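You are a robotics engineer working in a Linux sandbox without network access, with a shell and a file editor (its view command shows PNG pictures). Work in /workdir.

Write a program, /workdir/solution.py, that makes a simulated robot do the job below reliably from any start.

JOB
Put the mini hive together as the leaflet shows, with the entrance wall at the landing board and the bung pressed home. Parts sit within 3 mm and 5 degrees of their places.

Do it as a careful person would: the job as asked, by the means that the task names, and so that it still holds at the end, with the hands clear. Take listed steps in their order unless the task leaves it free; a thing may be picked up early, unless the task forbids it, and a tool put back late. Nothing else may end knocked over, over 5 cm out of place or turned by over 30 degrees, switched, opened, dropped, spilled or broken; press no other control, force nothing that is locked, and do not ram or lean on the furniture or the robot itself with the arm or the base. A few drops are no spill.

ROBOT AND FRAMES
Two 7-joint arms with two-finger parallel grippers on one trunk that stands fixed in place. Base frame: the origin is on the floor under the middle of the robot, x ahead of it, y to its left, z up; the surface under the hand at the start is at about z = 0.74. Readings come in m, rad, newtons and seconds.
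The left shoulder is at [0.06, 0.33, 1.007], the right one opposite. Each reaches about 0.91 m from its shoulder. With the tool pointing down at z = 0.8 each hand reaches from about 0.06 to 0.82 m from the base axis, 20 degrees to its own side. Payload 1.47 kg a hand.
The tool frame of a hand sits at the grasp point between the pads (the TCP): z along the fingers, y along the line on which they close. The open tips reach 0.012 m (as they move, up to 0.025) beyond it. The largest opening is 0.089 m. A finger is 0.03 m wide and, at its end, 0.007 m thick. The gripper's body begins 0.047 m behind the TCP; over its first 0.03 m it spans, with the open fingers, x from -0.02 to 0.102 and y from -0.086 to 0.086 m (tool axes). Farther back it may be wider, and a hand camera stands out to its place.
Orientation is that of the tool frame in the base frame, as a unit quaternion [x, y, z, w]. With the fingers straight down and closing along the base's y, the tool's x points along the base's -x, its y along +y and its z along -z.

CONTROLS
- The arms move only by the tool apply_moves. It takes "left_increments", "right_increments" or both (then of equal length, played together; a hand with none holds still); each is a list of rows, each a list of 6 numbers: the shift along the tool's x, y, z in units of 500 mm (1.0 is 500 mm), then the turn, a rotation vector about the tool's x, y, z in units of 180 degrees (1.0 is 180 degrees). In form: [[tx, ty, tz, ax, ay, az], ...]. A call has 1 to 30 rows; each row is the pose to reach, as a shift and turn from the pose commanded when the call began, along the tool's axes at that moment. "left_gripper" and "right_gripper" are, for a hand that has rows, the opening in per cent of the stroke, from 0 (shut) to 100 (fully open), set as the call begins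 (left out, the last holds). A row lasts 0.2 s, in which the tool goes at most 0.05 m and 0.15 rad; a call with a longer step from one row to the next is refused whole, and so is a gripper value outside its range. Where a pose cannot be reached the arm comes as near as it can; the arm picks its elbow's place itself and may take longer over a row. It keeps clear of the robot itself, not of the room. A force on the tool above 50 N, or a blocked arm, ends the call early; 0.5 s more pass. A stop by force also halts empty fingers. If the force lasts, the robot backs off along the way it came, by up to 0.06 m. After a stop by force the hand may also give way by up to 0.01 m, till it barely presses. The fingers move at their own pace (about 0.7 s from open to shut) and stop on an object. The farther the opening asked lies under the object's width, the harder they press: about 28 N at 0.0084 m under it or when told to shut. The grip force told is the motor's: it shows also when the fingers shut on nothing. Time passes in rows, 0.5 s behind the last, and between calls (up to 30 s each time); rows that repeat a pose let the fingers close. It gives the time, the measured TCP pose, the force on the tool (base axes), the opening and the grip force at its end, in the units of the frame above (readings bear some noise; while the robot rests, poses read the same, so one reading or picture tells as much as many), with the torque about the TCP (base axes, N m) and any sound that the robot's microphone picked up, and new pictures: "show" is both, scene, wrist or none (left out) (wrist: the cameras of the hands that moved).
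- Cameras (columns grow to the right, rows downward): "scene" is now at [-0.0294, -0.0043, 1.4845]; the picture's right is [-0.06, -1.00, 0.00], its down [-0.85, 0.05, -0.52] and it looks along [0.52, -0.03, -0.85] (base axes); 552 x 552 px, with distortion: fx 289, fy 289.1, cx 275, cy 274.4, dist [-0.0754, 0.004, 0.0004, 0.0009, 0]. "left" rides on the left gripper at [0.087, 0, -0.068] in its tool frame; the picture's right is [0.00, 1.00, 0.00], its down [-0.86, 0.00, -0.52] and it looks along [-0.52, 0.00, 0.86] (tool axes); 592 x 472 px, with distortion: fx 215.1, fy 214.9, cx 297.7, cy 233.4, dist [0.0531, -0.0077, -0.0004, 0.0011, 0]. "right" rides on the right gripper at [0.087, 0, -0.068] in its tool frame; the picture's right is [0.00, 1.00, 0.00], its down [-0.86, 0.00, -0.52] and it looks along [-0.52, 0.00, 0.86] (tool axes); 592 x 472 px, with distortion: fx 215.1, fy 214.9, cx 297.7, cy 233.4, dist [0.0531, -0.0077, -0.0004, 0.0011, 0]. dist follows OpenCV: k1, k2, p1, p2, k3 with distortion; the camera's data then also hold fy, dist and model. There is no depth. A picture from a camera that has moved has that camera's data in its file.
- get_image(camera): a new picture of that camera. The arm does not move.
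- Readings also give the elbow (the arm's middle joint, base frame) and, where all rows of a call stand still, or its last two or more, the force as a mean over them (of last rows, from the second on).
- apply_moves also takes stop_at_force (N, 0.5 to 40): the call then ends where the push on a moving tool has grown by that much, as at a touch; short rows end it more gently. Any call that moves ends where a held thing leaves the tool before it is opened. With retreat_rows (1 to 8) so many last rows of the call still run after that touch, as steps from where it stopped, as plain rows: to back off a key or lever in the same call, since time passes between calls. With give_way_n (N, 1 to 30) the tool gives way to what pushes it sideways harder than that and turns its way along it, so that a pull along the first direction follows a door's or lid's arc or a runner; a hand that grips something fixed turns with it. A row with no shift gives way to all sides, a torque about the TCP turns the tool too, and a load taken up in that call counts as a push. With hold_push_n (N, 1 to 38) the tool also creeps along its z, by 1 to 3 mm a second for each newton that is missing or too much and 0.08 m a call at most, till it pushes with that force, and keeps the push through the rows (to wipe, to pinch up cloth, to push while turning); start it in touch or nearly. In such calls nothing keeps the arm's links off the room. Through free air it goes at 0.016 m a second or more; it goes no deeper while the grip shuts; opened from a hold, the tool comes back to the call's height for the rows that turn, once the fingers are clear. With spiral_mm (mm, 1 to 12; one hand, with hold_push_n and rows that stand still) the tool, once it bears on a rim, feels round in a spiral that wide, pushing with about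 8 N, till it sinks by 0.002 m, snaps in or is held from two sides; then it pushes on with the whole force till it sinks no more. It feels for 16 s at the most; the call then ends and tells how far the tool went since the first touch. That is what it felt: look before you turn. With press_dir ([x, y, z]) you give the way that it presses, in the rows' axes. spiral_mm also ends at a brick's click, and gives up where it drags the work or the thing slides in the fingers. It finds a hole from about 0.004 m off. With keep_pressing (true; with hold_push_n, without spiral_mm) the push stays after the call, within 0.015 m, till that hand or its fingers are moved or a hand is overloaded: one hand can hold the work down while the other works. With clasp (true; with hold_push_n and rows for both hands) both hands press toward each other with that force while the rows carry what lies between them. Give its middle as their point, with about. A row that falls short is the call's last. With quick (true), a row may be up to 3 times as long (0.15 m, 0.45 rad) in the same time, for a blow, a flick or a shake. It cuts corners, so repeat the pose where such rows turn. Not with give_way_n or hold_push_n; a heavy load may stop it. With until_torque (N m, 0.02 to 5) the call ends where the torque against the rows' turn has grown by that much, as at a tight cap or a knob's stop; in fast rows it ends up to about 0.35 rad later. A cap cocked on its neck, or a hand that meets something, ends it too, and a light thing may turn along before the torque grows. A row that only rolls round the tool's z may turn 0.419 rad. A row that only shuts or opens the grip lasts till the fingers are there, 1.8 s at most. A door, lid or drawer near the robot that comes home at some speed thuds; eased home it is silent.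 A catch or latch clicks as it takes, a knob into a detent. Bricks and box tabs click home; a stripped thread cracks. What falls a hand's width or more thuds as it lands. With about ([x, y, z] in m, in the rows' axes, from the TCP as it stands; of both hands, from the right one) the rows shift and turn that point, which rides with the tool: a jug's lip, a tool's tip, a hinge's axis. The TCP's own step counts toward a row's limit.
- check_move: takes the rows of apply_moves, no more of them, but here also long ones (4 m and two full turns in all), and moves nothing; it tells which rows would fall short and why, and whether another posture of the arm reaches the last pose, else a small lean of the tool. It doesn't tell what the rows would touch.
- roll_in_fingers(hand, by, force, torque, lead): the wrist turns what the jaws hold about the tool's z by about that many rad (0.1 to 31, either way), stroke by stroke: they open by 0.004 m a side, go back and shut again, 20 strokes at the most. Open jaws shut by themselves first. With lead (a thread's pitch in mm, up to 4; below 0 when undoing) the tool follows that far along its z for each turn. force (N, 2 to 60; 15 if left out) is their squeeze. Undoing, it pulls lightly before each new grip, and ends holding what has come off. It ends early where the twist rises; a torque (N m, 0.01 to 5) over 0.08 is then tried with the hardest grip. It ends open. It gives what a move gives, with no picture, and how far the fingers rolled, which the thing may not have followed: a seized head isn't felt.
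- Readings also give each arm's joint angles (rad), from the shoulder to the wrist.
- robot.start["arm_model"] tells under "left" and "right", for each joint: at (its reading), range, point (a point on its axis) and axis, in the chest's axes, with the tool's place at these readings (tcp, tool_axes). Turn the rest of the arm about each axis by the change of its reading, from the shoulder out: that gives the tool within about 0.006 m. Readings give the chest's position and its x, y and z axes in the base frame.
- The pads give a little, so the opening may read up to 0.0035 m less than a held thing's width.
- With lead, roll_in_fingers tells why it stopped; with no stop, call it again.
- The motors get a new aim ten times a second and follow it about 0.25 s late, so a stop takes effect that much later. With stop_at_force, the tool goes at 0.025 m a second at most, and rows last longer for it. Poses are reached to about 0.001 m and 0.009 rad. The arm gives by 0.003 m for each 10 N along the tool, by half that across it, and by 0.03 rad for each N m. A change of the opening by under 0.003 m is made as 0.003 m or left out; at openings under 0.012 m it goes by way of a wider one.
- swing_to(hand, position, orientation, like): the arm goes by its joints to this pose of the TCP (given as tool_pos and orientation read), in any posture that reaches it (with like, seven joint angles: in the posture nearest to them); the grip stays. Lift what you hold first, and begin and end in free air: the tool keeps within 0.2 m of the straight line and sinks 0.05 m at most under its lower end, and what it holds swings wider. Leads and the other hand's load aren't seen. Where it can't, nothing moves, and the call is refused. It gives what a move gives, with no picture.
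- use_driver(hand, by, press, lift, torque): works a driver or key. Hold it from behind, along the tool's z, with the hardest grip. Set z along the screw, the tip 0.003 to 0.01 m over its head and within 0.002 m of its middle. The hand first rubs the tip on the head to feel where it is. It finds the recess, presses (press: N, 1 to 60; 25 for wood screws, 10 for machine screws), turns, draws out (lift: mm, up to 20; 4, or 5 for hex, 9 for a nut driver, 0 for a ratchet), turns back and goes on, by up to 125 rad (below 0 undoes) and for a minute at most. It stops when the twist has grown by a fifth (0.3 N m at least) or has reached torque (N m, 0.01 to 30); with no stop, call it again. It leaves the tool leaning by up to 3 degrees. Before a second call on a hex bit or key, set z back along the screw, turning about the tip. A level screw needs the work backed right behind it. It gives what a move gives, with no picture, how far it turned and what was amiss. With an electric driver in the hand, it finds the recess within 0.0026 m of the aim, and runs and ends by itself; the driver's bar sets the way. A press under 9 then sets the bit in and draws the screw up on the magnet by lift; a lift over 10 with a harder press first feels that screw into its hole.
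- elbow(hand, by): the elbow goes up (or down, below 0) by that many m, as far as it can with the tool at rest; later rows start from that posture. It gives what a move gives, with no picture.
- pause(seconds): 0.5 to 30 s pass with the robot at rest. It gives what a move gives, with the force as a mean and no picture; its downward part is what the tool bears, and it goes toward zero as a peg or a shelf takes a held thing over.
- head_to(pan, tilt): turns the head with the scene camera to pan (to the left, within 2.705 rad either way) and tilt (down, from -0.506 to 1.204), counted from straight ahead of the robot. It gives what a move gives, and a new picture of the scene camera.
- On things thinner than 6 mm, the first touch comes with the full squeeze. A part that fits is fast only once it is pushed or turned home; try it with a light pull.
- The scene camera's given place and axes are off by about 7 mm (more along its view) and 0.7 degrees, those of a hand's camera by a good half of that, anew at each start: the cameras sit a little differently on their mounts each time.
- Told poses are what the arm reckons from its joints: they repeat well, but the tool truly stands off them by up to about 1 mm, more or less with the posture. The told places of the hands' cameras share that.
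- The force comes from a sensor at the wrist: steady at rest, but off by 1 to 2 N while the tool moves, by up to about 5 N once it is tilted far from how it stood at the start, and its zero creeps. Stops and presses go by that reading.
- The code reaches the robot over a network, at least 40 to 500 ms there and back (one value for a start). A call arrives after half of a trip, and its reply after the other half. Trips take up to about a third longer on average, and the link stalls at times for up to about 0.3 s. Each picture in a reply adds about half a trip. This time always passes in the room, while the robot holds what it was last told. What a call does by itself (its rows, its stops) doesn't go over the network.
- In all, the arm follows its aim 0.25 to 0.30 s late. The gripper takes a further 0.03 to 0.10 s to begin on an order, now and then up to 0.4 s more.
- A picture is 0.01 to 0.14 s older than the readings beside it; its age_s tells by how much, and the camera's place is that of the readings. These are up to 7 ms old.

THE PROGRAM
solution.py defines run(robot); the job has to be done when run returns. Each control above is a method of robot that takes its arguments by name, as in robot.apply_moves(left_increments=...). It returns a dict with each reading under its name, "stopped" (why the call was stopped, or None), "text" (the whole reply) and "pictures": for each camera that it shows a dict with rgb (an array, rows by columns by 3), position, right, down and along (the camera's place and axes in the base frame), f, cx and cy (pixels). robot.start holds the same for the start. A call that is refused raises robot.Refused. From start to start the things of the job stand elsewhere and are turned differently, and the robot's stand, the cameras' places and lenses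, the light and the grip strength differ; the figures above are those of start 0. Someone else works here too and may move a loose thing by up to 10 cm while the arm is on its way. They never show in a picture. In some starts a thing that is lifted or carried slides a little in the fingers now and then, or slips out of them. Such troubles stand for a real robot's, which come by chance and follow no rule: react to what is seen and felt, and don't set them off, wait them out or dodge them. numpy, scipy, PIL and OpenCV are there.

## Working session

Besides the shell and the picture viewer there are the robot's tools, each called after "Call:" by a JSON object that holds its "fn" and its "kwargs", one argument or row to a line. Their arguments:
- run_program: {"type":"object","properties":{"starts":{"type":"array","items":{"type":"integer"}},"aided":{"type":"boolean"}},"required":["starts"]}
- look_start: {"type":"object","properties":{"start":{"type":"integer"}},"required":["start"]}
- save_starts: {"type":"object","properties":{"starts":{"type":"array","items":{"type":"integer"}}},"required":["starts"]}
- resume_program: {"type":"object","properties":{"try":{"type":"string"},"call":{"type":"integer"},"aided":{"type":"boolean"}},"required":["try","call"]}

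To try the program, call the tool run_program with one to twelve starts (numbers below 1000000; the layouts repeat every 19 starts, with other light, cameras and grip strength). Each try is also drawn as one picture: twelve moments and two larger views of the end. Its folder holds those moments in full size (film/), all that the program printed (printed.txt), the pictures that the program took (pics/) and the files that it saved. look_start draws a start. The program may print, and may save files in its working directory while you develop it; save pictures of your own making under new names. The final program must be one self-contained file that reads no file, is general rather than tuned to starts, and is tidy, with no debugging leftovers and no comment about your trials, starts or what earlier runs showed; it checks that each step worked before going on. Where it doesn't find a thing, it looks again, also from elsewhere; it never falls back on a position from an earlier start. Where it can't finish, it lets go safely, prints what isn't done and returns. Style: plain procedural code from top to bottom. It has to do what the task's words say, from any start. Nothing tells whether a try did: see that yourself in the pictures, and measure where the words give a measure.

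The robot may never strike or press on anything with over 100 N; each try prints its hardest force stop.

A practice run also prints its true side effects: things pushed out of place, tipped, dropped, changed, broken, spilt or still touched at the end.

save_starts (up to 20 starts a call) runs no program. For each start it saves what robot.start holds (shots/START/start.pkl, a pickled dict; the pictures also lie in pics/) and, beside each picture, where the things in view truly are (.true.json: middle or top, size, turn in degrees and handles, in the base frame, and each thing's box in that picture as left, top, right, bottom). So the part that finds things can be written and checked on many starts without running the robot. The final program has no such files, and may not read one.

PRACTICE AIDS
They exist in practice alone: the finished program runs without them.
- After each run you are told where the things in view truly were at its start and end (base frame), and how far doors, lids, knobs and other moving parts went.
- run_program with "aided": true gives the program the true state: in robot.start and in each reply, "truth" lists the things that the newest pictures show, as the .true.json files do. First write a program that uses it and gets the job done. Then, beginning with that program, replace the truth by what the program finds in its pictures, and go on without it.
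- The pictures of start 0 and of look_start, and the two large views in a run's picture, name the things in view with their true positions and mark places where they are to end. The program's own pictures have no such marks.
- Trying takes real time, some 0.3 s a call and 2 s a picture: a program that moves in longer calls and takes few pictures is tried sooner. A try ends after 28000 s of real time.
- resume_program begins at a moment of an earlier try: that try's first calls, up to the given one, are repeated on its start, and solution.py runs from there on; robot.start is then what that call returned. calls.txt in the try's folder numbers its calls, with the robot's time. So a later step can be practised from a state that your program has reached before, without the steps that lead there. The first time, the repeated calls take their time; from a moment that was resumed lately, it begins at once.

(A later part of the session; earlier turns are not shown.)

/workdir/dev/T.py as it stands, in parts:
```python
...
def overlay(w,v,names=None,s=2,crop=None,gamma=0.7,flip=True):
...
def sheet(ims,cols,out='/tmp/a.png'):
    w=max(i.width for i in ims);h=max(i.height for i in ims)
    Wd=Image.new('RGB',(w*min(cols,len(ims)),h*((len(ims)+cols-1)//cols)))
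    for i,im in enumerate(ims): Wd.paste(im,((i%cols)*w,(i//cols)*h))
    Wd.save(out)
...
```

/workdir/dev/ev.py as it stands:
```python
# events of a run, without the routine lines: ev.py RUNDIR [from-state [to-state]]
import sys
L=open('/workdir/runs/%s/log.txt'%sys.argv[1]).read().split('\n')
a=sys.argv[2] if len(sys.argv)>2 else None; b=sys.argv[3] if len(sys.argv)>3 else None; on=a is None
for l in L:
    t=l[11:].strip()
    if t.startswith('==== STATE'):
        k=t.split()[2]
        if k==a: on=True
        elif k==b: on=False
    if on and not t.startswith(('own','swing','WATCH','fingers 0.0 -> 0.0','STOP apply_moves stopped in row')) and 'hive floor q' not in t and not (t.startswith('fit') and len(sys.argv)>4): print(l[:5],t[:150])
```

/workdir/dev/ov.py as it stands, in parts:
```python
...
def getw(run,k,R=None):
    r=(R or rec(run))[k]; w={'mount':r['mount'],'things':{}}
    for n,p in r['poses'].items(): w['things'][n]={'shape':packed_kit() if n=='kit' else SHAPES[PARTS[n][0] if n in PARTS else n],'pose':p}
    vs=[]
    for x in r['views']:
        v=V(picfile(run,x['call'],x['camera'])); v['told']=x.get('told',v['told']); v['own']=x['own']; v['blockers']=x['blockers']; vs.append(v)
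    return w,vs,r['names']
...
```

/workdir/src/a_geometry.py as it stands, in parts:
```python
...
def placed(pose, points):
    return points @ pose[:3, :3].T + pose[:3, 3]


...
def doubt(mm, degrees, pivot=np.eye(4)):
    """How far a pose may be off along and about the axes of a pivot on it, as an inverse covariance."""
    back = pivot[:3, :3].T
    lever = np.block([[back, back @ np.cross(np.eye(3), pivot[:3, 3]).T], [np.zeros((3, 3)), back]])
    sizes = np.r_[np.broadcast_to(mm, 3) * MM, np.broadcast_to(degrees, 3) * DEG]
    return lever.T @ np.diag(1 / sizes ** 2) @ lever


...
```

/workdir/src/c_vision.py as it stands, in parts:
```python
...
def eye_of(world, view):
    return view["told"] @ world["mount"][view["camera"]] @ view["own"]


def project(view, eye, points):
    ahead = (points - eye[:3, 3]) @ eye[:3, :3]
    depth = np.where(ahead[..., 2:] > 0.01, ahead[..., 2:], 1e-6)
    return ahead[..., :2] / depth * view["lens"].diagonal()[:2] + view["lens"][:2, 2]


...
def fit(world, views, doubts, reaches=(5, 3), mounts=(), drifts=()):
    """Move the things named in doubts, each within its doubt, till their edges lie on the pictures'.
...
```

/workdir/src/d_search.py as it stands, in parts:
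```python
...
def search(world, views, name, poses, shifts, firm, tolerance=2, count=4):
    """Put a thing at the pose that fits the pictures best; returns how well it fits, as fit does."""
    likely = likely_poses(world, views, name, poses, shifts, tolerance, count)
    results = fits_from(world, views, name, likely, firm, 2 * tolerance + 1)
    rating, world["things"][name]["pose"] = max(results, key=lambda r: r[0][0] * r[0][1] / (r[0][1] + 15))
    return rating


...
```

```bash
cd /workdir/dev; python3 ev.py 025_start16 4 10 x 2>/dev/null | grep -v "fingers\|PLAN.*None\|off seat\|search#" | cut -c1-175 | head -70
```

```text
 163  ==== STATE 4 entrance gate
 164  PLAN entrance gate left cost 2.4 lean 22 x [-0.9 -0.  -0.4] tcp [-14.   0.  40.]
 171  lower free left 0.4 step 5 F [-0.3, -0.2, 0.2] M [0.04, -0.02, 0.0]
 178  MISHAP DROPPED entrance gate lift -7
 190  TUMBLED#76 entrance gate q0.64 n75 [ 394.1 -112.1  769.9] yaw -179.9 tilt 0.0 25.4s TRUE entrance gate [ 0.1 -1.1 -0.1] 0
 192  PLAN entrance gate left cost 2.7 lean 22 x [-0.9 -0.  -0.4] tcp [14.  0. 40.]
 199  lower free left 0.8 step 5 F [0.0, -0.6, 0.1] M [0.09, -0.01, 0.03]
 208  MISHAP the left hand did not get where it should: out of reach
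 210  lower free left 2.2 step 4 F [0.9, 0.7, 4.3] M [-0.04, -0.09, -0.04]
 224  TUMBLED#83 entrance gate q0.61 n151 [ 394.1 -119.9  782. ] yaw -0.3 tilt 119.5 24.8s TRUE entrance gate [-1.9 -8.9 12. ] 0
 232  TUMBLED#84 entrance gate q0.42 n99 [ 457.5 -506.3  775.6] yaw 21.7 tilt 47.4 17.0s TRUE crown board [ 33.5 -66.3  14.6] 0
 239  TUMBLED#85 entrance gate q0.61 n94 [ 632.8 -209.5  786.1] yaw 177.6 tilt 113.3 17.4s TRUE short wall [ 39.8  33.5 -37.9] 0
 247  TUMBLED#86 entrance gate q0.61 n45 [550.8 -69.2 796.9] yaw -153.4 tilt 51.2 17.2s TRUE short wall [-42.2 -10.2 -27.1] 0
 247  MISHAP the entrance gate is not to be seen
 247  GAVE UP entrance gate the entrance gate is not to be seen
 247  ==== STATE 5 first wax frame
 249  PLAN first wax frame left cost 5.2 lean 12 x [1.  0.  0.2] tcp [ -5.   0. 100.]
 256  lower free left -0.9 step 5 F [-0.2, -0.1, -0.2] M [0.02, -0.01, 0.02]
 261  TEXT heard: thud
 263  MISHAP DROPPED first wax frame lift -5
 273  TUMBLED#89 first wax frame q0.77 n243 [438.6 232.2 795.8] yaw -1.1 tilt 29.1 20.7s TRUE wax frame [-0.4 -1.8  0.8] 31
 279  PLAN first wax frame right cost 25.6 lean 4 x [-0.  -1.  -0.1] tcp [-41.  28.  70.]
 279  STAND w6 [-120.0 0.0 0.0 | 0.00 0.00 30.00] lean 25
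 280  PLAN first wax frame left cost 3.1 lean 61 x [ 1. -0. -0.] tcp [60. 20. 88.]
 280  STAND w12 [-100.0 420.0 0.0 | 0.00 0.00 -0.00] lean 90
 287  lower free left 0.7 step 5 F [0.0, -0.6, 0.1] M [0.04, 0.0, 0.0]
 298  TUMBLED#92 first wax frame q0.87 n226 [437.  216.5 777.1] yaw 173.4 tilt 68.3 15.0s TRUE wax frame [-0.  -1.5 -0.9] 69
 304  PLAN first wax frame right cost 13.1 lean 4 x [-0.1 -1.  -0. ] tcp [ 41. -32.  46.]
 304  STAND w6 [-120.0 0.0 0.0 | -0.00 -0.00 -150.00] lean 66
 305  PLAN first wax frame left cost 4.0 lean 22 x [ 1.  -0.1 -0. ] tcp [-60. -20.  88.]
 305  STAND w12 [-100.0 420.0 0.0 | 0.00 0.00 180.00] lean 90
 312  lower TOUCH left 14.1 step 5 F [-0.5, -0.4, -0.2] M [0.01, -0.06, 0.01]
 322  TUMBLED#95 first wax frame q0.85 n218 [424.5 215.4 775.1] yaw -179.8 tilt 68.8 20.1s TRUE wax frame [-0.5 -1.6  0.1] 69
 327  PLAN first wax frame right cost 12.4 lean 3 x [ 0. -1. -0.] tcp [ 41. -32.  46.]
 327  STAND w6 [-120.0 0.0 0.0 | -0.00 -0.00 -150.00] lean 66
 328  PLAN first wax frame left cost 5.8 lean 3 x [ 0. -1. -0.] tcp [-41. -32.  46.]
 328  STAND w6 [0.0 420.0 0.0 | 0.00 0.00 180.00] lean 66
 335  lower free left -0.3 step 5 F [-0.2, -0.3, 0.7] M [0.05, -0.05, -0.01]
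 344  lower TOUCH left 6.3 step 1 F [-0.2, -0.6, 1.1] M [0.07, 0.01, 0.08]
 354  TUMBLED#104 first wax frame q0.93 n152 [418.6 157.8 779.2] yaw -180.0 tilt 64.5 17.6s TRUE wax frame [ 0.6 -1.2  1.2] 64
 361  MISHAP the first wax frame is out of reach
 361  GAVE UP first wax frame the first wax frame is out of reach
 361  ==== STATE 6 second wax frame
 363  PLAN second wax frame left cost 1.4 lean 12 x [-1.  -0.  -0.2] tcp [ -5.   0. 100.]
 366  MISHAP the second wax frame is not where it was
 376  TUMBLED#106 second wax frame q0.58 n107 [425.8  77.6 792.5] yaw 90.3 tilt 95.5 14.4s TRUE wax frame [-0.2 17.6 -0.5] 36
 384  TUMBLED#107 second wax frame q0.53 n98 [ 264.  -701.3  786.1] yaw 167.9 tilt 144.9 14.0s TRUE crown board [-160.  -261.3   25.1] 0
 391  TUMBLED#108 second wax frame q0.45 n108 [ 273.3 -483.2  797. ] yaw -3.7 tilt 0.0 12.4s TRUE crown board [-150.7  -43.2   36. ] 0
 399  TUMBLED#109 second wax frame q0.80 n269 [518.5 269.6 797.3] yaw 179.8 tilt 0.0 12.6s TRUE wax frame [-0.5 -0.4  0.3] 0
 401  PLAN second wax frame left cost 1.4 lean 12 x [ 1.  -0.   0.2] tcp [ 17.   0. 100.]
 408  lower free left 0.0 step 5 F [-0.4, -0.4, 0.2] M [0.03, -0.03, 0.0]
 417  lower free left -0.7 step 5 F [-0.3, -0.3, 0.2] M [0.01, 0.0, -0.01]
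 422  lower free left 0.3 step 1 F [-0.1, -0.2, -0.2] M [0.02, 0.01, -0.01]
 423  lower free left 4.5 step 1 F [-0.9, 0.7, 4.4] M [0.09, 0.2, -0.04]
 429  HOME second wax frame [0.0 0.0 0.3 | -0.08 0.07 -0.15]
 429  ==== STATE 7 third wax frame
 430  PLAN third wax frame left cost 5.4 lean 24 x [0.9 0.  0.4] tcp [-10.   0. 101.]
 437  lower free left 0.3 step 5 F [-0.3, -0.2, 0.5] M [0.0, 0.02, 0.0]
 450  TUMBLED#125 third wax frame q0.71 n163 [425.6  71.7 803.1] yaw -179.9 tilt 63.1 10.1s TRUE wax frame [-0.4 11.7 10.1] 36
 457  MISHAP the third wax frame is out of reach
 457  GAVE UP third wax frame the third wax frame is out of reach
 457  ==== STATE 8 fourth wax frame
 459  PLAN fourth wax frame left cost 2.5 lean 24 x [0.9 0.  0.4] tcp [-22.   0. 101.]
 464  MISHAP the fourth wax frame is not where it was
 475  TUMBLED#128 fourth wax frame q0.43 n245 [419.6 157.2 797.3] yaw -179.7 tilt 0.0 10.0s TRUE wax frame [ 1.6 -1.8 19.3] 65
 484  TUMBLED#129 fourth wax frame q0.57 n105 [ 268.8 -694.2  790.1] yaw -90.0 tilt 96.1 12.2s TRUE crown board [-155.2 -254.2   29.1] 0
 491  TUMBLED#130 fourth wax frame q0.52 n92 [ 270.2 -479.1  804.5] yaw 100.2 tilt 82.1 11.7s TRUE crown board [-153.8  -39.1   43.5] 0
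 500  TUMBLED#131 fourth wax frame q0.73 n191 [415.7 159.5 775.6] yaw -89.4 tilt 90.5 10.1s TRUE wax frame [-2.3  0.5 -2.4] 65
 507  MISHAP the fourth wax frame is out of reach
 507  GAVE UP fourth wax frame the fourth wax frame is out of reach
```

```bash
cd /workdir/dev; python3 ev.py 025_start11 7 10 x 2>/dev/null | grep -v "fingers [0-9]\|PLAN.*None\|off seat\|search#" | cut -c1-175 | head -50; echo;  python3 ev.py 025_start9 4 5 x 2>/dev/null | grep -v "fingers [0-9]\|PLAN.*None\|off seat\|search#" | cut -c1-175 | head -30
```

```text
 307  ==== STATE 7 third wax frame
 308  PLAN third wax frame left cost 3.2 lean 12 x [1.  0.  0.2] tcp [ -5.   0. 100.]
 315  lower free left -0.1 step 5 F [0.1, -0.2, -0.9] M [0.08, -0.01, 0.01]
 320  TEXT heard: thud
 322  MISHAP DROPPED third wax frame traverse 26
 333  TUMBLED#117 third wax frame q0.86 n199 [513.1 157.1 759.2] yaw 17.5 tilt 89.5 15.6s TRUE wax frame [ 0.1  0.1 -0.8] 90
 339  PLAN third wax frame right cost 11.4 lean 34 x [ 0.3 -0.8 -0.6] tcp [41. 32. 62.]
 339  STAND w6 [-120.0 -40.0 0.0 | 0.00 0.00 30.00] lean 56
 340  PLAN third wax frame left cost 5.0 lean 1 x [1.  0.3 0. ] tcp [60. 20. 88.]
 340  STAND w12 [0.0 320.0 0.0 | 0.00 0.00 -0.00] lean 90
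 347  lower free left 0.7 step 5 F [0.2, -0.3, -0.5] M [0.09, 0.04, 0.0]
 356  lower TOUCH left 6.3 step 1 F [0.6, 0.2, 0.4] M [-0.05, 0.07, -0.08]
 366  TUMBLED#126 third wax frame q0.81 n230 [431.9 112.6 792.6] yaw -0.2 tilt 36.1 20.8s TRUE wax frame [-0.1 -1.4  0.6] 37
 374  MISHAP the third wax frame is out of reach
 374  GAVE UP third wax frame the third wax frame is out of reach
 374  ==== STATE 8 fourth wax frame
 376  PLAN fourth wax frame left cost 2.2 lean 12 x [-1.  -0.  -0.2] tcp [ -5.   0. 100.]
 379  MISHAP the fourth wax frame is not where it was
 389  TUMBLED#128 fourth wax frame q0.71 n298 [520.7 221.6 796.5] yaw -179.3 tilt 0.0 20.3s TRUE wax frame [-0.3 -0.4 -0.5] 0
 391  PLAN fourth wax frame left cost 1.7 lean 12 x [1.  0.  0.2] tcp [ 17.   0. 100.]
 398  lower free left -0.7 step 5 F [0.3, -0.1, -0.9] M [0.05, 0.03, 0.01]
 406  lower free left -0.9 step 5 F [-0.1, -0.2, -1.0] M [0.06, -0.03, 0.01]
 413  lower free left -0.2 step 1 F [0.3, -0.5, -0.9] M [0.11, 0.04, 0.02]
 414  lower TOUCH left 4.7 step 1 F [0.3, -0.2, -0.5] M [0.07, 0.0, 0.02]
 419  HOME fourth wax frame [-0.1 -0.3 0.1 | -0.19 0.07 0.16]
 419  ==== STATE 9 frame feeder
 420  PLAN frame feeder left cost 4.4 lean 24 x [0.9 0.  0.4] tcp [-10.   0. 112.]
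 427  lower TOUCH left 11.0 step 5 F [-0.2, -0.6, -0.2] M [0.09, -0.11, 0.04]
 427  MISHAP the fingers met something beside the frame feeder
 438  TUMBLED#144 frame feeder q0.85 n314 [425.1  73.2 797.6] yaw -179.9 tilt 11.2 17.7s TRUE frame feeder [ 0.1  0.2 -0.4] 11
 441  PLAN frame feeder left cost 5.0 lean 26 x [-0.9  0.1 -0.4] tcp [ 10.   0. 112.]
 448  lower free left 0.1 step 5 F [-0.5, -0.4, -0.9] M [0.14, -0.11, 0.03]
 455  TEXT heard: thud
 456  MISHAP DROPPED frame feeder traverse 77
 466  TUMBLED#147 frame feeder q0.78 n10 [625.9 -87.  806.3] yaw 131.6 tilt 120.5 17.6s TRUE plain long wall [-22.1  12.  -17.7] 0
 474  MISHAP the frame feeder is out of reach
 474  GAVE UP frame feeder the frame feeder is out of reach

 178  ==== STATE 4 entrance gate
 179  PLAN entrance gate left cost 2.7 lean 22 x [-0.9 -0.  -0.4] tcp [-14.   0.  40.]
 186  lower free left -0.2 step 5 F [0.7, 0.2, -0.5] M [-0.05, 0.07, -0.01]
 193  MISHAP DROPPED entrance gate traverse 13
 205  TUMBLED#72 entrance gate q0.64 n110 [ 357.2 -164.2  770.4] yaw -179.8 tilt 0.0 24.3s TRUE entrance gate [ 0.2 -0.2  0.4] 0
 207  PLAN entrance gate left cost 1.7 lean 22 x [-0.9 -0.  -0.4] tcp [14.  0. 40.]
 216  lower free left 0.4 step 5 F [0.6, 0.2, -0.3] M [-0.03, 0.07, 0.0]
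 221  MISHAP the left hand did not get where it should: out of reach
 224  lower free left 2.1 step 4 F [1.5, 0.5, 3.5] M [0.07, 0.08, 0.04]
 236  TUMBLED#75 entrance gate q0.69 n105 [ 357.4 -165.   768.4] yaw 1.0 tilt 3.0 23.5s TRUE entrance gate [ 0.4 -0.  -1.6] 0
 239  PLAN entrance gate left cost 2.0 lean 20 x [-0.9 -0.  -0.3] tcp [-14.   0.  40.]
 248  lower free left -0.4 step 5 F [0.2, -0.1, -0.4] M [0.0, 0.02, 0.0]
 256  lower free left 0.8 step 5 F [0.3, -0.1, -0.5] M [0.01, 0.03, 0.0]
 262  lower TOUCH left 4.8 step 1 F [1.0, 0.0, -0.1] M [-0.04, 0.08, 0.0]
 275  lower free left 1.6 step 1 F [2.9, -1.0, 0.6] M [-0.06, -0.01, 0.15]
 276  lower free left -1.9 step 4 F [1.7, -0.2, -0.3] M [-0.03, 0.01, 0.17]
 277  lower TOUCH left 4.7 step 1 F [1.0, -1.0, 0.4] M [0.09, -0.02, 0.13]
 282  HOME entrance gate [0.1 0.4 0.2 | 0.00 -0.04 -0.48]
```

```bash
cd /workdir; python3 - <<'EOF'
import glob,re
tot=0
for d in sorted(glob.glob('runs/0*')):
    try: L=[l[11:].strip() for l in open(d+'/log.txt')]
    except: continue
    tot+=sum(l.startswith('fingers 0.0 -> ') and not l.startswith('fingers 0.0 -> 0.0') for l in L)
    for i,l in enumerate(L):
        if l.startswith('STOP') and 'left the tool' in l:
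            part=[x for x in L[:i] if x.startswith('PLAN')][-1].split(' cost')[0][5:]
            j=max(k for k in range(i) if L[k].startswith('fingers 0.0 -> ') and not L[k].startswith('fingers 0.0 -> 0.0'))
            raw=open(d+'/log.txt').read().split('\n'); dc=int(raw[i][:4])-int(raw[j][:4]); dt=float(raw[i][5:10])-float(raw[j][5:10])
            nx=[x for x in L[i:i+14] if x.startswith(('TUMBLED','search#','HOME','NOT HOME'))]
            print(d[5:],part,re.search(r'row \d+',l)[0],'calls',dc,'dt',dt,'|',re.sub(r'#\d+|\d+\.\ds','',nx[-1] if 'TUMB' not in ' '.join(nx) else [x for x in nx if 'TUMB' in x][0])[-75:] if nx else '')
print(tot)
EOF
```

```text
015_start12 hive roof right row 5 calls 2 dt 3.0 | NOT HOME hive roof [19.1 -290.0 -113.5 | -0.22 -0.10 0.02]
015_start3 entrance gate left row 4 calls 3 dt 4.0 | search entrance gate q0.65 n135 [ 166.1 -251.4  745.9] yaw -0.2 tilt 3.9 
015_start7 second short wall left row 4 calls 3 dt 4.0 | search second short wall q0.50 n234 [608.4 130.1 752.3] yaw -0.2 tilt 3.1 
015_start9 hive roof right row 5 calls 2 dt 3.0 | NOT HOME hive roof [16.7 -290.3 -115.8 | -0.07 0.02 -0.46]
018_start1 second wax frame left row 5 calls 2 dt 2.0 | 7 [332.8 148.4 798.7] yaw 179.6 tilt 0.3  TRUE wax frame [-0.2 -0.6  1.7] 0
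018_start27 frame feeder left row 3 calls 1 dt 1.0 | 69.7  31.  796.6] yaw -179.0 tilt 0.1  TRUE frame feeder [-0.3 -0.  -0.4] 0
018_start27 hive roof right row 5 calls 3 dt 4.0 | search hive roof q0.74 n608 [ 556.2 -372.3  754.2] yaw -178.8 tilt 1.7 
018_start3 entrance wall left row 5 calls 2 dt 3.0 | [473.5  34.7 803.3] yaw 0.2 tilt 0.0  TRUE entrance wall [-0.5  0.7  1.3] 0
023_start33 entrance gate left row 5 calls 3 dt 4.0 | 6 -83.2 764.7] yaw -180.0 tilt 49.2  TRUE entrance gate [ 0.6 -0.2  0.7] 48
023_start40 frame feeder left row 4 calls 2 dt 3.0 | 375.9 130.9 798. ] yaw 180.0 tilt 0.0  TRUE frame feeder [-0.1  0.9  1. ] 0
023_start47 first wax frame left row 5 calls 2 dt 3.0 | 3 [379.8 204.5 798. ] yaw 180.0 tilt 0.2  TRUE wax frame [-1.2 -0.5  1. ] 0
023_start47 hive roof right row 4 calls 2 dt 2.0 | search hive roof q0.87 n681 [ 560.8 -492.3  750.1] yaw 180.0 tilt 0.5 
025_start5 hive roof right row 4 calls 2 dt 3.0 | search hive roof q0.84 n622 [ 664.3 -389.4  751.6] yaw -0.2 tilt 0.5 
025_start9 first short wall left row 11 calls 3 dt 6.0 |  [548.6 -84.9 802.9] yaw 179.9 tilt 6.7  TRUE short wall [ 0.6  0.1 -0.1] 8
025_start9 hive roof right row 4 calls 2 dt 3.0 | search hive roof q0.82 n605 [ 562.  -490.6  751.6] yaw 0.3 tilt 0.3 
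696
```

```bash
cd /workdir/dev; export OMP_NUM_THREADS=1; python3 - <<'EOF'
from ov import *
ims=[]
for run,k in (('025_start16',76),('025_start9',75)):
    w,vs,names=getw(run,k); N='entrance gate'
    for v in vs:
        c=project(v,eye_of(w,v),placed(w['things'][N]['pose'],np.array([[0,0,0.02]])))[0]
        ims.append(overlay(w,v,[N],s=5,crop=[int(c[0])-50,int(c[1])-40,int(c[0])+50,int(c[1])+40]))
        print(fit({**w,'things':{n:dict(t) for n,t in w['things'].items()}},[v],{N:doubt(1,1)}))
sheet(ims,3)
EOF
```

```text
{'entrance gate': (np.float64(0.7272073233403766), np.float64(23.074711227300238))}
{'entrance gate': (np.float64(0.645087670496102), np.float64(26.001920918328786))}
{'entrance gate': (np.float64(0.579560627953036), np.float64(26.187202799795532))}
{'entrance gate': (np.float64(0.7210948527491791), np.float64(29.05346420689013))}
{'entrance gate': (np.float64(0.704659119004048), np.float64(38.73138510208763))}
{'entrance gate': (np.float64(0.6922479585152478), np.float64(38.53961134111619))}
```

View /tmp/a.png

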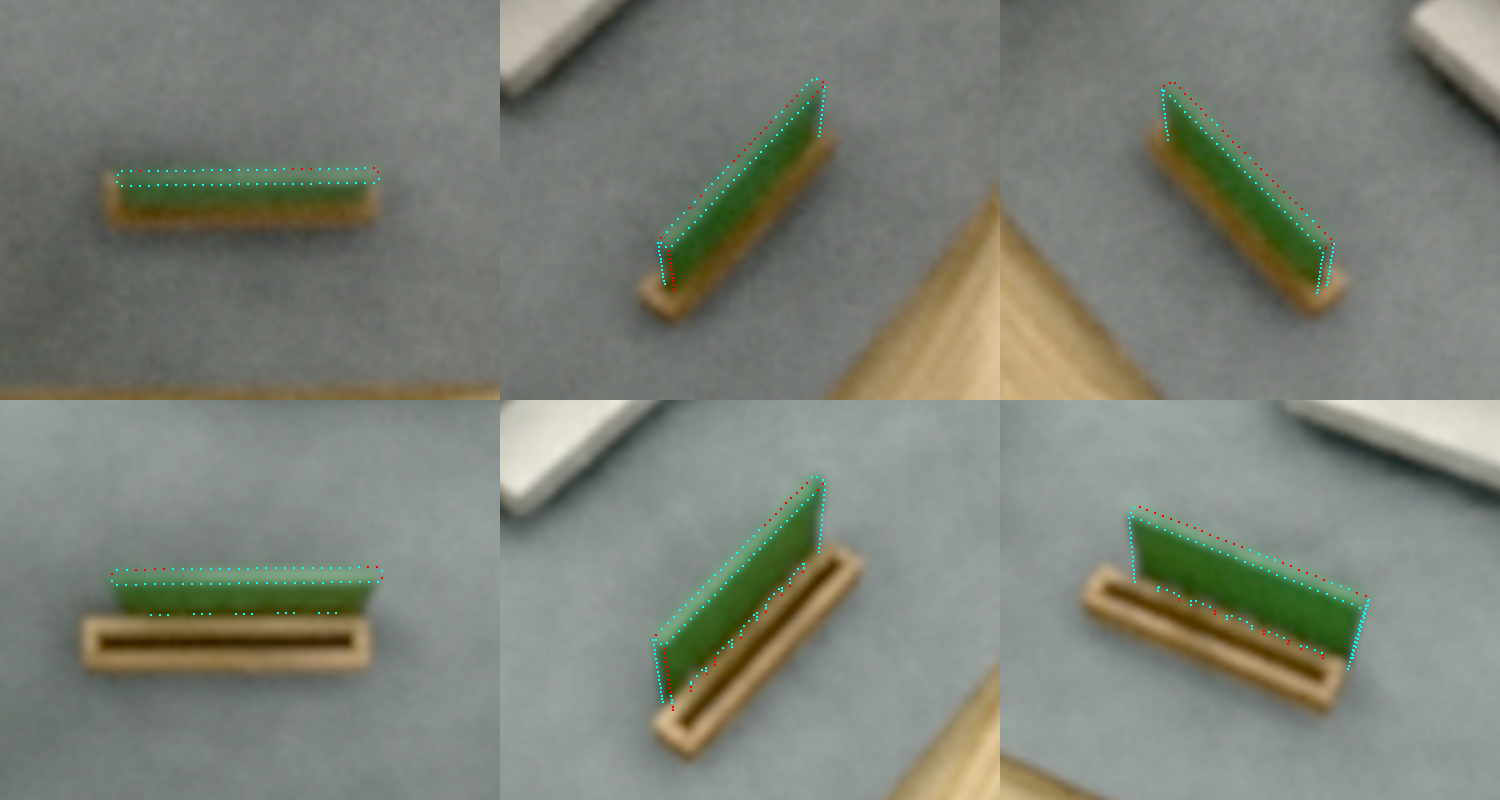

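```bash
cd /workdir; wc -l src/*.py; cat src/a_geometry.py src/b_kit.py
```

```text
  173 src/a_geometry.py
  139 src/b_kit.py
  167 src/c_vision.py
  190 src/d_search.py
  323 src/e_plan.py
  147 src/f_motion.py
  139 src/g_look.py
  284 src/h_build.py
   22 src/z_run.py
 1584 total
"""Put the mini hive together in the leaflet's order.

Every part is known as a set of convex solids. The program finds the parts by fitting the edges of
these models to its pictures, plans each grasp for reach and clearance, lines the held part up with
the hive by sight, sets it in by feel and looks again before it goes on.

Shapes are written in mm, everything else is in m, rad and N. Poses are 4 x 4 matrices.
"""
import contextlib
import itertools

import cv2
import numpy as np
from scipy.linalg import block_diag
from scipy.spatial import ConvexHull
from scipy.spatial.transform import Rotation

MM = 0.001
DEG = np.pi / 180
X, Y, Z = np.eye(3)


# ---------------------------------------------------------------- poses

def shift(x=0.0, y=0.0, z=0.0):
    pose = np.eye(4)
    pose[:3, 3] = x, y, z
    return pose


def turn(rotvec):
    pose = np.eye(4)
    pose[:3, :3] = Rotation.from_rotvec(rotvec).as_matrix()
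    return pose


def twist_pose(twist):
    return shift(*twist[:3]) @ turn(twist[3:])


def twist_between(a, b):
    """The shift and turn from pose a to pose b, in a's axes."""
    step = np.linalg.inv(a) @ b
    return np.r_[step[:3, 3], Rotation.from_matrix(step[:3, :3]).as_rotvec()]


def pose_errors(starts, ends):
    """The shifts and turns from many poses to as many others, along and about the base's axes."""
    turns = Rotation.from_matrix(ends[:, :3, :3] @ starts[:, :3, :3].transpose(0, 2, 1)).as_rotvec()
    return np.c_[ends[:, :3, 3] - starts[:, :3, 3], turns]


def error_between(a, b):
    return pose_errors(a[None], b[None])[0]


def swivels(start, ends):
    """The angles by which many poses are turned from one."""
    return np.linalg.norm(pose_errors(np.tile(start, (len(ends), 1, 1)), ends)[:, 3:], axis=1)


def apart(a, b, mm, degrees):
    errors = error_between(a, b)
    return np.linalg.norm(errors[:3]) > mm * MM or np.linalg.norm(errors[3:]) > degrees * DEG


def nudged(pose, errors):
    """The pose shifted along the base's axes, and turned about them on the spot."""
    out = turn(errors[3:]) @ pose
    out[:3, 3] = pose[:3, 3] + errors[:3]
    return out


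def placed(pose, points):
    return points @ pose[:3, :3].T + pose[:3, 3]


def raised(pose, height):
    return shift(z=height) @ pose


def at_height(pose, height):
    return raised(pose, height - pose[2, 3])


def upright(pose, height):
    """The pose without its tilt, at this height."""
    return shift(*pose[:2, 3], height) @ turn(Z * np.arctan2(pose[1, 0], pose[0, 0]))


def tilted(pose):
    return pose[2, 2] < np.cos(1.5 * DEG)


def unit(v):
    return v / np.maximum(np.linalg.norm(v, axis=-1, keepdims=True), 1e-12)


def doubt(mm, degrees, pivot=np.eye(4)):
    """How far a pose may be off along and about the axes of a pivot on it, as an inverse covariance."""
    back = pivot[:3, :3].T
    lever = np.block([[back, back @ np.cross(np.eye(3), pivot[:3, 3]).T], [np.zeros((3, 3)), back]])
    sizes = np.r_[np.broadcast_to(mm, 3) * MM, np.broadcast_to(degrees, 3) * DEG]
    return lever.T @ np.diag(1 / sizes ** 2) @ lever


# ---------------------------------------------------------------- solids and shapes

def solid(corners, plain=False):
    """A convex solid. A plain one hides and blocks things, but its edges are not looked for."""
    corners = np.array(corners, float) * MM
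    planes = np.unique(ConvexHull(corners).equations.round(7) + 0.0, axis=0)
    return {"corners": corners, "planes": planes, "plain": plain}


def box(xs, ys, zs, plain=False):
    return solid(list(itertools.product(xs, ys, zs)), plain)


def both(half):
    return -half, half


def drum(rings):
    """A body of revolution from (radius, height) pairs."""
    angles = np.arange(24) * 15 * DEG
    return solid([(r * np.cos(a), r * np.sin(a), z) for r, z in rings for a in angles])


def corners_of(solids):
    return np.concatenate([s["corners"] for s in solids])


def gap_to(solids, points):
    """Roughly the distance of each point from the solids; below 0 inside."""
    return np.min([(points @ s["planes"][:, :3].T + s["planes"][:, 3]).max(-1) for s in solids], axis=0)


def edges_of(body, spacing):
    """Rows of point, direction and the two face normals along a solid's edges."""
    planes, corners = body["planes"], body["corners"]
    on_plane = abs(corners @ planes[:, :3].T + planes[:, 3]) < 1e-6
    rows = []
    for i, j in itertools.combinations(range(len(planes)), 2):
        ends = corners[on_plane[:, i] & on_plane[:, j]]
        if len(ends) == 2:
            count = int(np.ceil(np.linalg.norm(ends[1] - ends[0]) / spacing))
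            for part in (np.arange(count) + 0.5) / count:
                rows.append([ends[0] + part * (ends[1] - ends[0]), unit(ends[1] - ends[0]), planes[i, :3], planes[j, :3]])
    return np.array(rows)


def shape(solids, marks=()):
    """Solids with the edges that a picture can show: outer ones, and the rims of marks and holes."""
    edges = [edges_of(s, 2.5 * MM) for s in solids if not s["plain"]]
    edges = np.concatenate(edges) if edges else np.zeros((0, 4, 3))
    point, first, second = edges[:, 0], edges[:, 2], edges[:, 3]
    into_first = unit(first * (first * second).sum(1, keepdims=True) - second)
    into_second = unit(second * (first * second).sum(1, keepdims=True) - first)
    keep = np.ones(len(edges), bool)
    if len(edges):
        for probe in (first + into_first, second + into_second):
            keep &= gap_to(solids, point + 0.15 * MM * probe) > 0
    rows = [edges[keep]]
    for outline, normal in marks:
        outline = np.array(outline, float) * MM
        for a, b in zip(outline, np.roll(outline, -1, axis=0)):
            count = int(np.ceil(np.linalg.norm(b - a) / (2.5 * MM)))
            rows.append([[a + (k + 0.5) / count * (b - a), unit(b - a), normal, normal] for k in range(count)])
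    corners = corners_of(solids)
    return {"solids": solids, "edges": np.concatenate(rows), "low": corners.min(0), "high": corners.max(0)}


# ---------------------------------------------------------------- the kit
# Each part stands on z = 0 of its own frame, turned as it sits in the hive: x points from the
# landing board to the back wall.

def board_shape():
    """The work board with the rails of its holders and of the floor's jig."""
    rails = [box((-130, -120), (2, 78), (0, 11))]
    for s in (-1, 1):
        rails += [box((x + 5.6 * s, x + 14 * s), ys, (0, 16)) for x in (50, 130) for ys in ((165, 195), (275, 305))]
        rails += [box((50, 130), (y + 5.6 * s, y + 14 * s), (0, 16)) for y in (361, 413)]
        rails += [box((-125, -65), (y + 12 * s, y + 18 * s), (0, 10)) for y in range(181, 406, 56)]
        rails += [box((20, 120), (104.5 * s, 114 * s), (0, 8)), box((70 + 74.5 * s, 70 + 82 * s), both(70), (0, 8))]
    return shape([box(both(180), both(440), (-10, 0))] + [{**rail, "plain": True} for rail in rails])


def floor_shape():
    solids = [box(both(73.8), both(103.8), (0, 22)), box((-112, -73.8), both(54.7), (12, 22))]
    for sx, sy in itertools.product((-1, 1), repeat=2):
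        for xs, ys in (((67.6, 73.8), (80.2, 103.8)), ((50.2, 67.6), (97.6, 103.8)),
                       ((56.4, 67.6), (86.4, 97.6)), ((50.2, 56.4), (80.2, 86.4))):
            solids.append(box(sx * np.array(xs), sy * np.array(ys), (22, 127)))
    for sy in (-1, 1):
        for xs, ys in (((-84.6, -81.6), (28.6, 39.6)), ((-76.6, -73.6), (28.6, 39.6)), ((-81.6, -76.6), (35.8, 39.6))):
            solids.append(box(xs, sy * np.array(ys), (22, 40)))
    return shape(solids)


def long_wall_shape(inward):
    notch = 14 if inward > 0 else 0
    solids = [box(both(5), both(85.6), (notch, 105)), box((5 * inward, 13 * inward), both(78.5), (79, 90))]
    solids += [box(both(5), (25.5 * sy, 85.6 * sy), (0, notch)) for sy in (-1, 1) if notch]
    for low, high in ((8.8, 23.2), (40.8, 55.2), (72.8, 78.5)):
        for sy in (-1, 1):
            base = itertools.product((5 * inward, 13 * inward), (sy * low, sy * high), (90, 94))
            top = itertools.product((7.5 * inward, 10.5 * inward), (sy * (low + 2.5), sy * (high - 2.5)), (98,))
            solids.append(solid([*base, *top], plain=True))
    badge = [(-5, 24 * np.cos(a), 62 + 24 * np.sin(a)) for a in np.arange(6) * 60 * DEG]
    return shape(solids, [(badge, -X)] if inward > 0 else [])


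def gate_shape():
    teeth = [box(both(2), (low * sy, high * sy), (0, 8)) for low, high in ((4, 8), (16, 20), (27, 35)) for sy in (-1, 1)]
    return shape([box(both(2), both(35), (8, 40))] + teeth)


def frame_shape():
    solids = [box(both(55.8), both(8), (82, 94)), box(both(38), both(2), (6, 82), plain=True),
              box(both(38), both(8), (0, 6), plain=True)]
    return shape(solids + [box((38 * sx, 44 * sx), both(10), (0, 82)) for sx in (-1, 1)])


def feeder_shape():
    slots = [([(8 * sx, -4, 94), (36 * sx, -4, 94), (36 * sx, 4, 94), (8 * sx, 4, 94)], Z) for sx in (-1, 1)]
    return shape([box(both(55.8), both(8), (82, 94)), box(both(44), both(11), (0, 82))], slots)


def crown_shape():
    battens = [box(both(66.3), (42.4 * sy, 56 * sy), (8, 22)) for sy in (-1, 1)]
    hole = [(13.4 * np.cos(a), 13.4 * np.sin(a), 8) for a in np.arange(24) * 15 * DEG]
    return shape([box(both(72.4), both(102.4), (0, 8))] + battens, [(hole, Z)])


def roof_shape():
    slopes = [(x, y, z) for x, z in ((-85, 39), (-85, 41.5), (0, 68), (85, 41.5), (85, 39)) for y in both(118)]
    return shape([box(both(82.8), both(112.8), (0, 39)), solid(slopes), box(both(8), both(117.8), (64, 82))])


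SHAPES = {
    "board": board_shape(),
    "hive floor": floor_shape(),
    "entrance wall": long_wall_shape(1),
    "plain long wall": long_wall_shape(-1),
    "short wall": shape([box(both(55.6), both(5), (0, 105))]),
    "entrance gate": gate_shape(),
    "wax frame": frame_shape(),
    "frame feeder": feeder_shape(),
    "crown board": crown_shape(),
    "cork bung": shape([drum(((18, 6.7), (18, 17.5), (16.5, 19))), drum(((11.7, 0), (13, 6.7)))]),
    "hive roof": roof_shape(),
}

# name: kind, its holder on the work board (None for loose things), its place on the hive floor
PARTS = {
    "entrance wall": ("entrance wall", (50, 235), (-62, 0, 22)),
    "plain long wall": ("plain long wall", (130, 235), (62, 0, 22)),
    "first short wall": ("short wall", (90, 361), (0, -92, 22)),
    "second short wall": ("short wall", (90, 413), (0, 92, 22)),
    "entrance gate": ("entrance gate", (-125, 40), (-78.7, 0, 22)),
    "first wax frame": ("wax frame", (-95, 405), (0, 64, 30)),
    "second wax frame": ("wax frame", (-95, 349), (0, 32, 30)),
    "third wax frame": ("wax frame", (-95, 293), (0, 0, 30)),
    "fourth wax frame": ("wax frame", (-95, 237), (0, -32, 30)),
    "frame feeder": ("frame feeder", (-95, 181), (0, -64, 30)),
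    "crown board": ("crown board", None, (0, 0, 127)),
    "cork bung": ("cork bung", None, (0, 0, 128.5)),
    "hive roof": ("hive roof", None, (0, 0, 115)),
}
COVERS = ("hive roof", "crown board", "cork bung")
# kind: the least and greatest hue and the least saturation of its paint, and the middle and half size of what is painted
YELLOW, GREEN = (28, 52, 0.8), (60, 160, 0.33)
PAINTS = {
    "entrance wall": (YELLOW, (0, 0, 52.5), (5, 85.6, 52.5)),
    "plain long wall": (YELLOW, (0, 0, 52.5), (5, 85.6, 52.5)),
    "short wall": (YELLOW, (0, 0, 52.5), (55.6, 5, 52.5)),
    "entrance gate": (GREEN, (0, 0, 21), (2, 35, 19)),
    "wax frame": (YELLOW, (0, 0, 44), (37, 2, 37)),
    "frame feeder": (GREEN, (0, 0, 47), (45, 11, 47)),
}
JIG = shift(0.07, 0, 0)
TABLE_HEIGHT = 0.74


# ---------------------------------------------------------------- the gripper, in the tool frame

FULL_OPENING = 0.0888
CAMERA_SPOT, CAMERA_SLANT = np.array([0.087, 0, -0.068]), 31


def tip_reach(opening):
    """How far the fingertips stand beyond the TCP; they swing on links of 55 mm."""
    return np.sqrt(0.055 ** 2 - (opening / 2 - 0.0089) ** 2) - 0.030


def gripper_solids(opening):
    half, tip = opening / 2 / MM, tip_reach(opening) / MM
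    shell = [(x, y, z) for xs, z in (((-23, 25), -46), ((-30, 37), -56), ((-38, 40), -160)) for x in xs for y in both(53)]
    solids = [solid(shell), box((-59, -30), both(19), (-123, -82))]
    for s in (-1, 1):
        link = [(x, s * (half + y), tip - z) for x in both(16) for y, z in ((0, 40), (19, 42), (19, 75), (0, 75))]
        elbow = [(x, s * (half + y), tip - z) for x in both(8) for y, z in ((15, 42), (53, 66), (45, 85), (10, 70))]
        solids += [box(both(16), (s * half, s * (half + 7)), (tip - 40, tip)),
                   box(both(9), (s * half, s * (half + 13.5)), (tip - 45, tip - 10)), solid(link), solid(elbow)]
    return solids


CAMERA_BODY = [box((72, 112), both(16), (-100, -60)), box((35, 90), both(8), (-125, -85))]
WRIST_BODY = [box(both(45), both(45), (-250, -160))]
```

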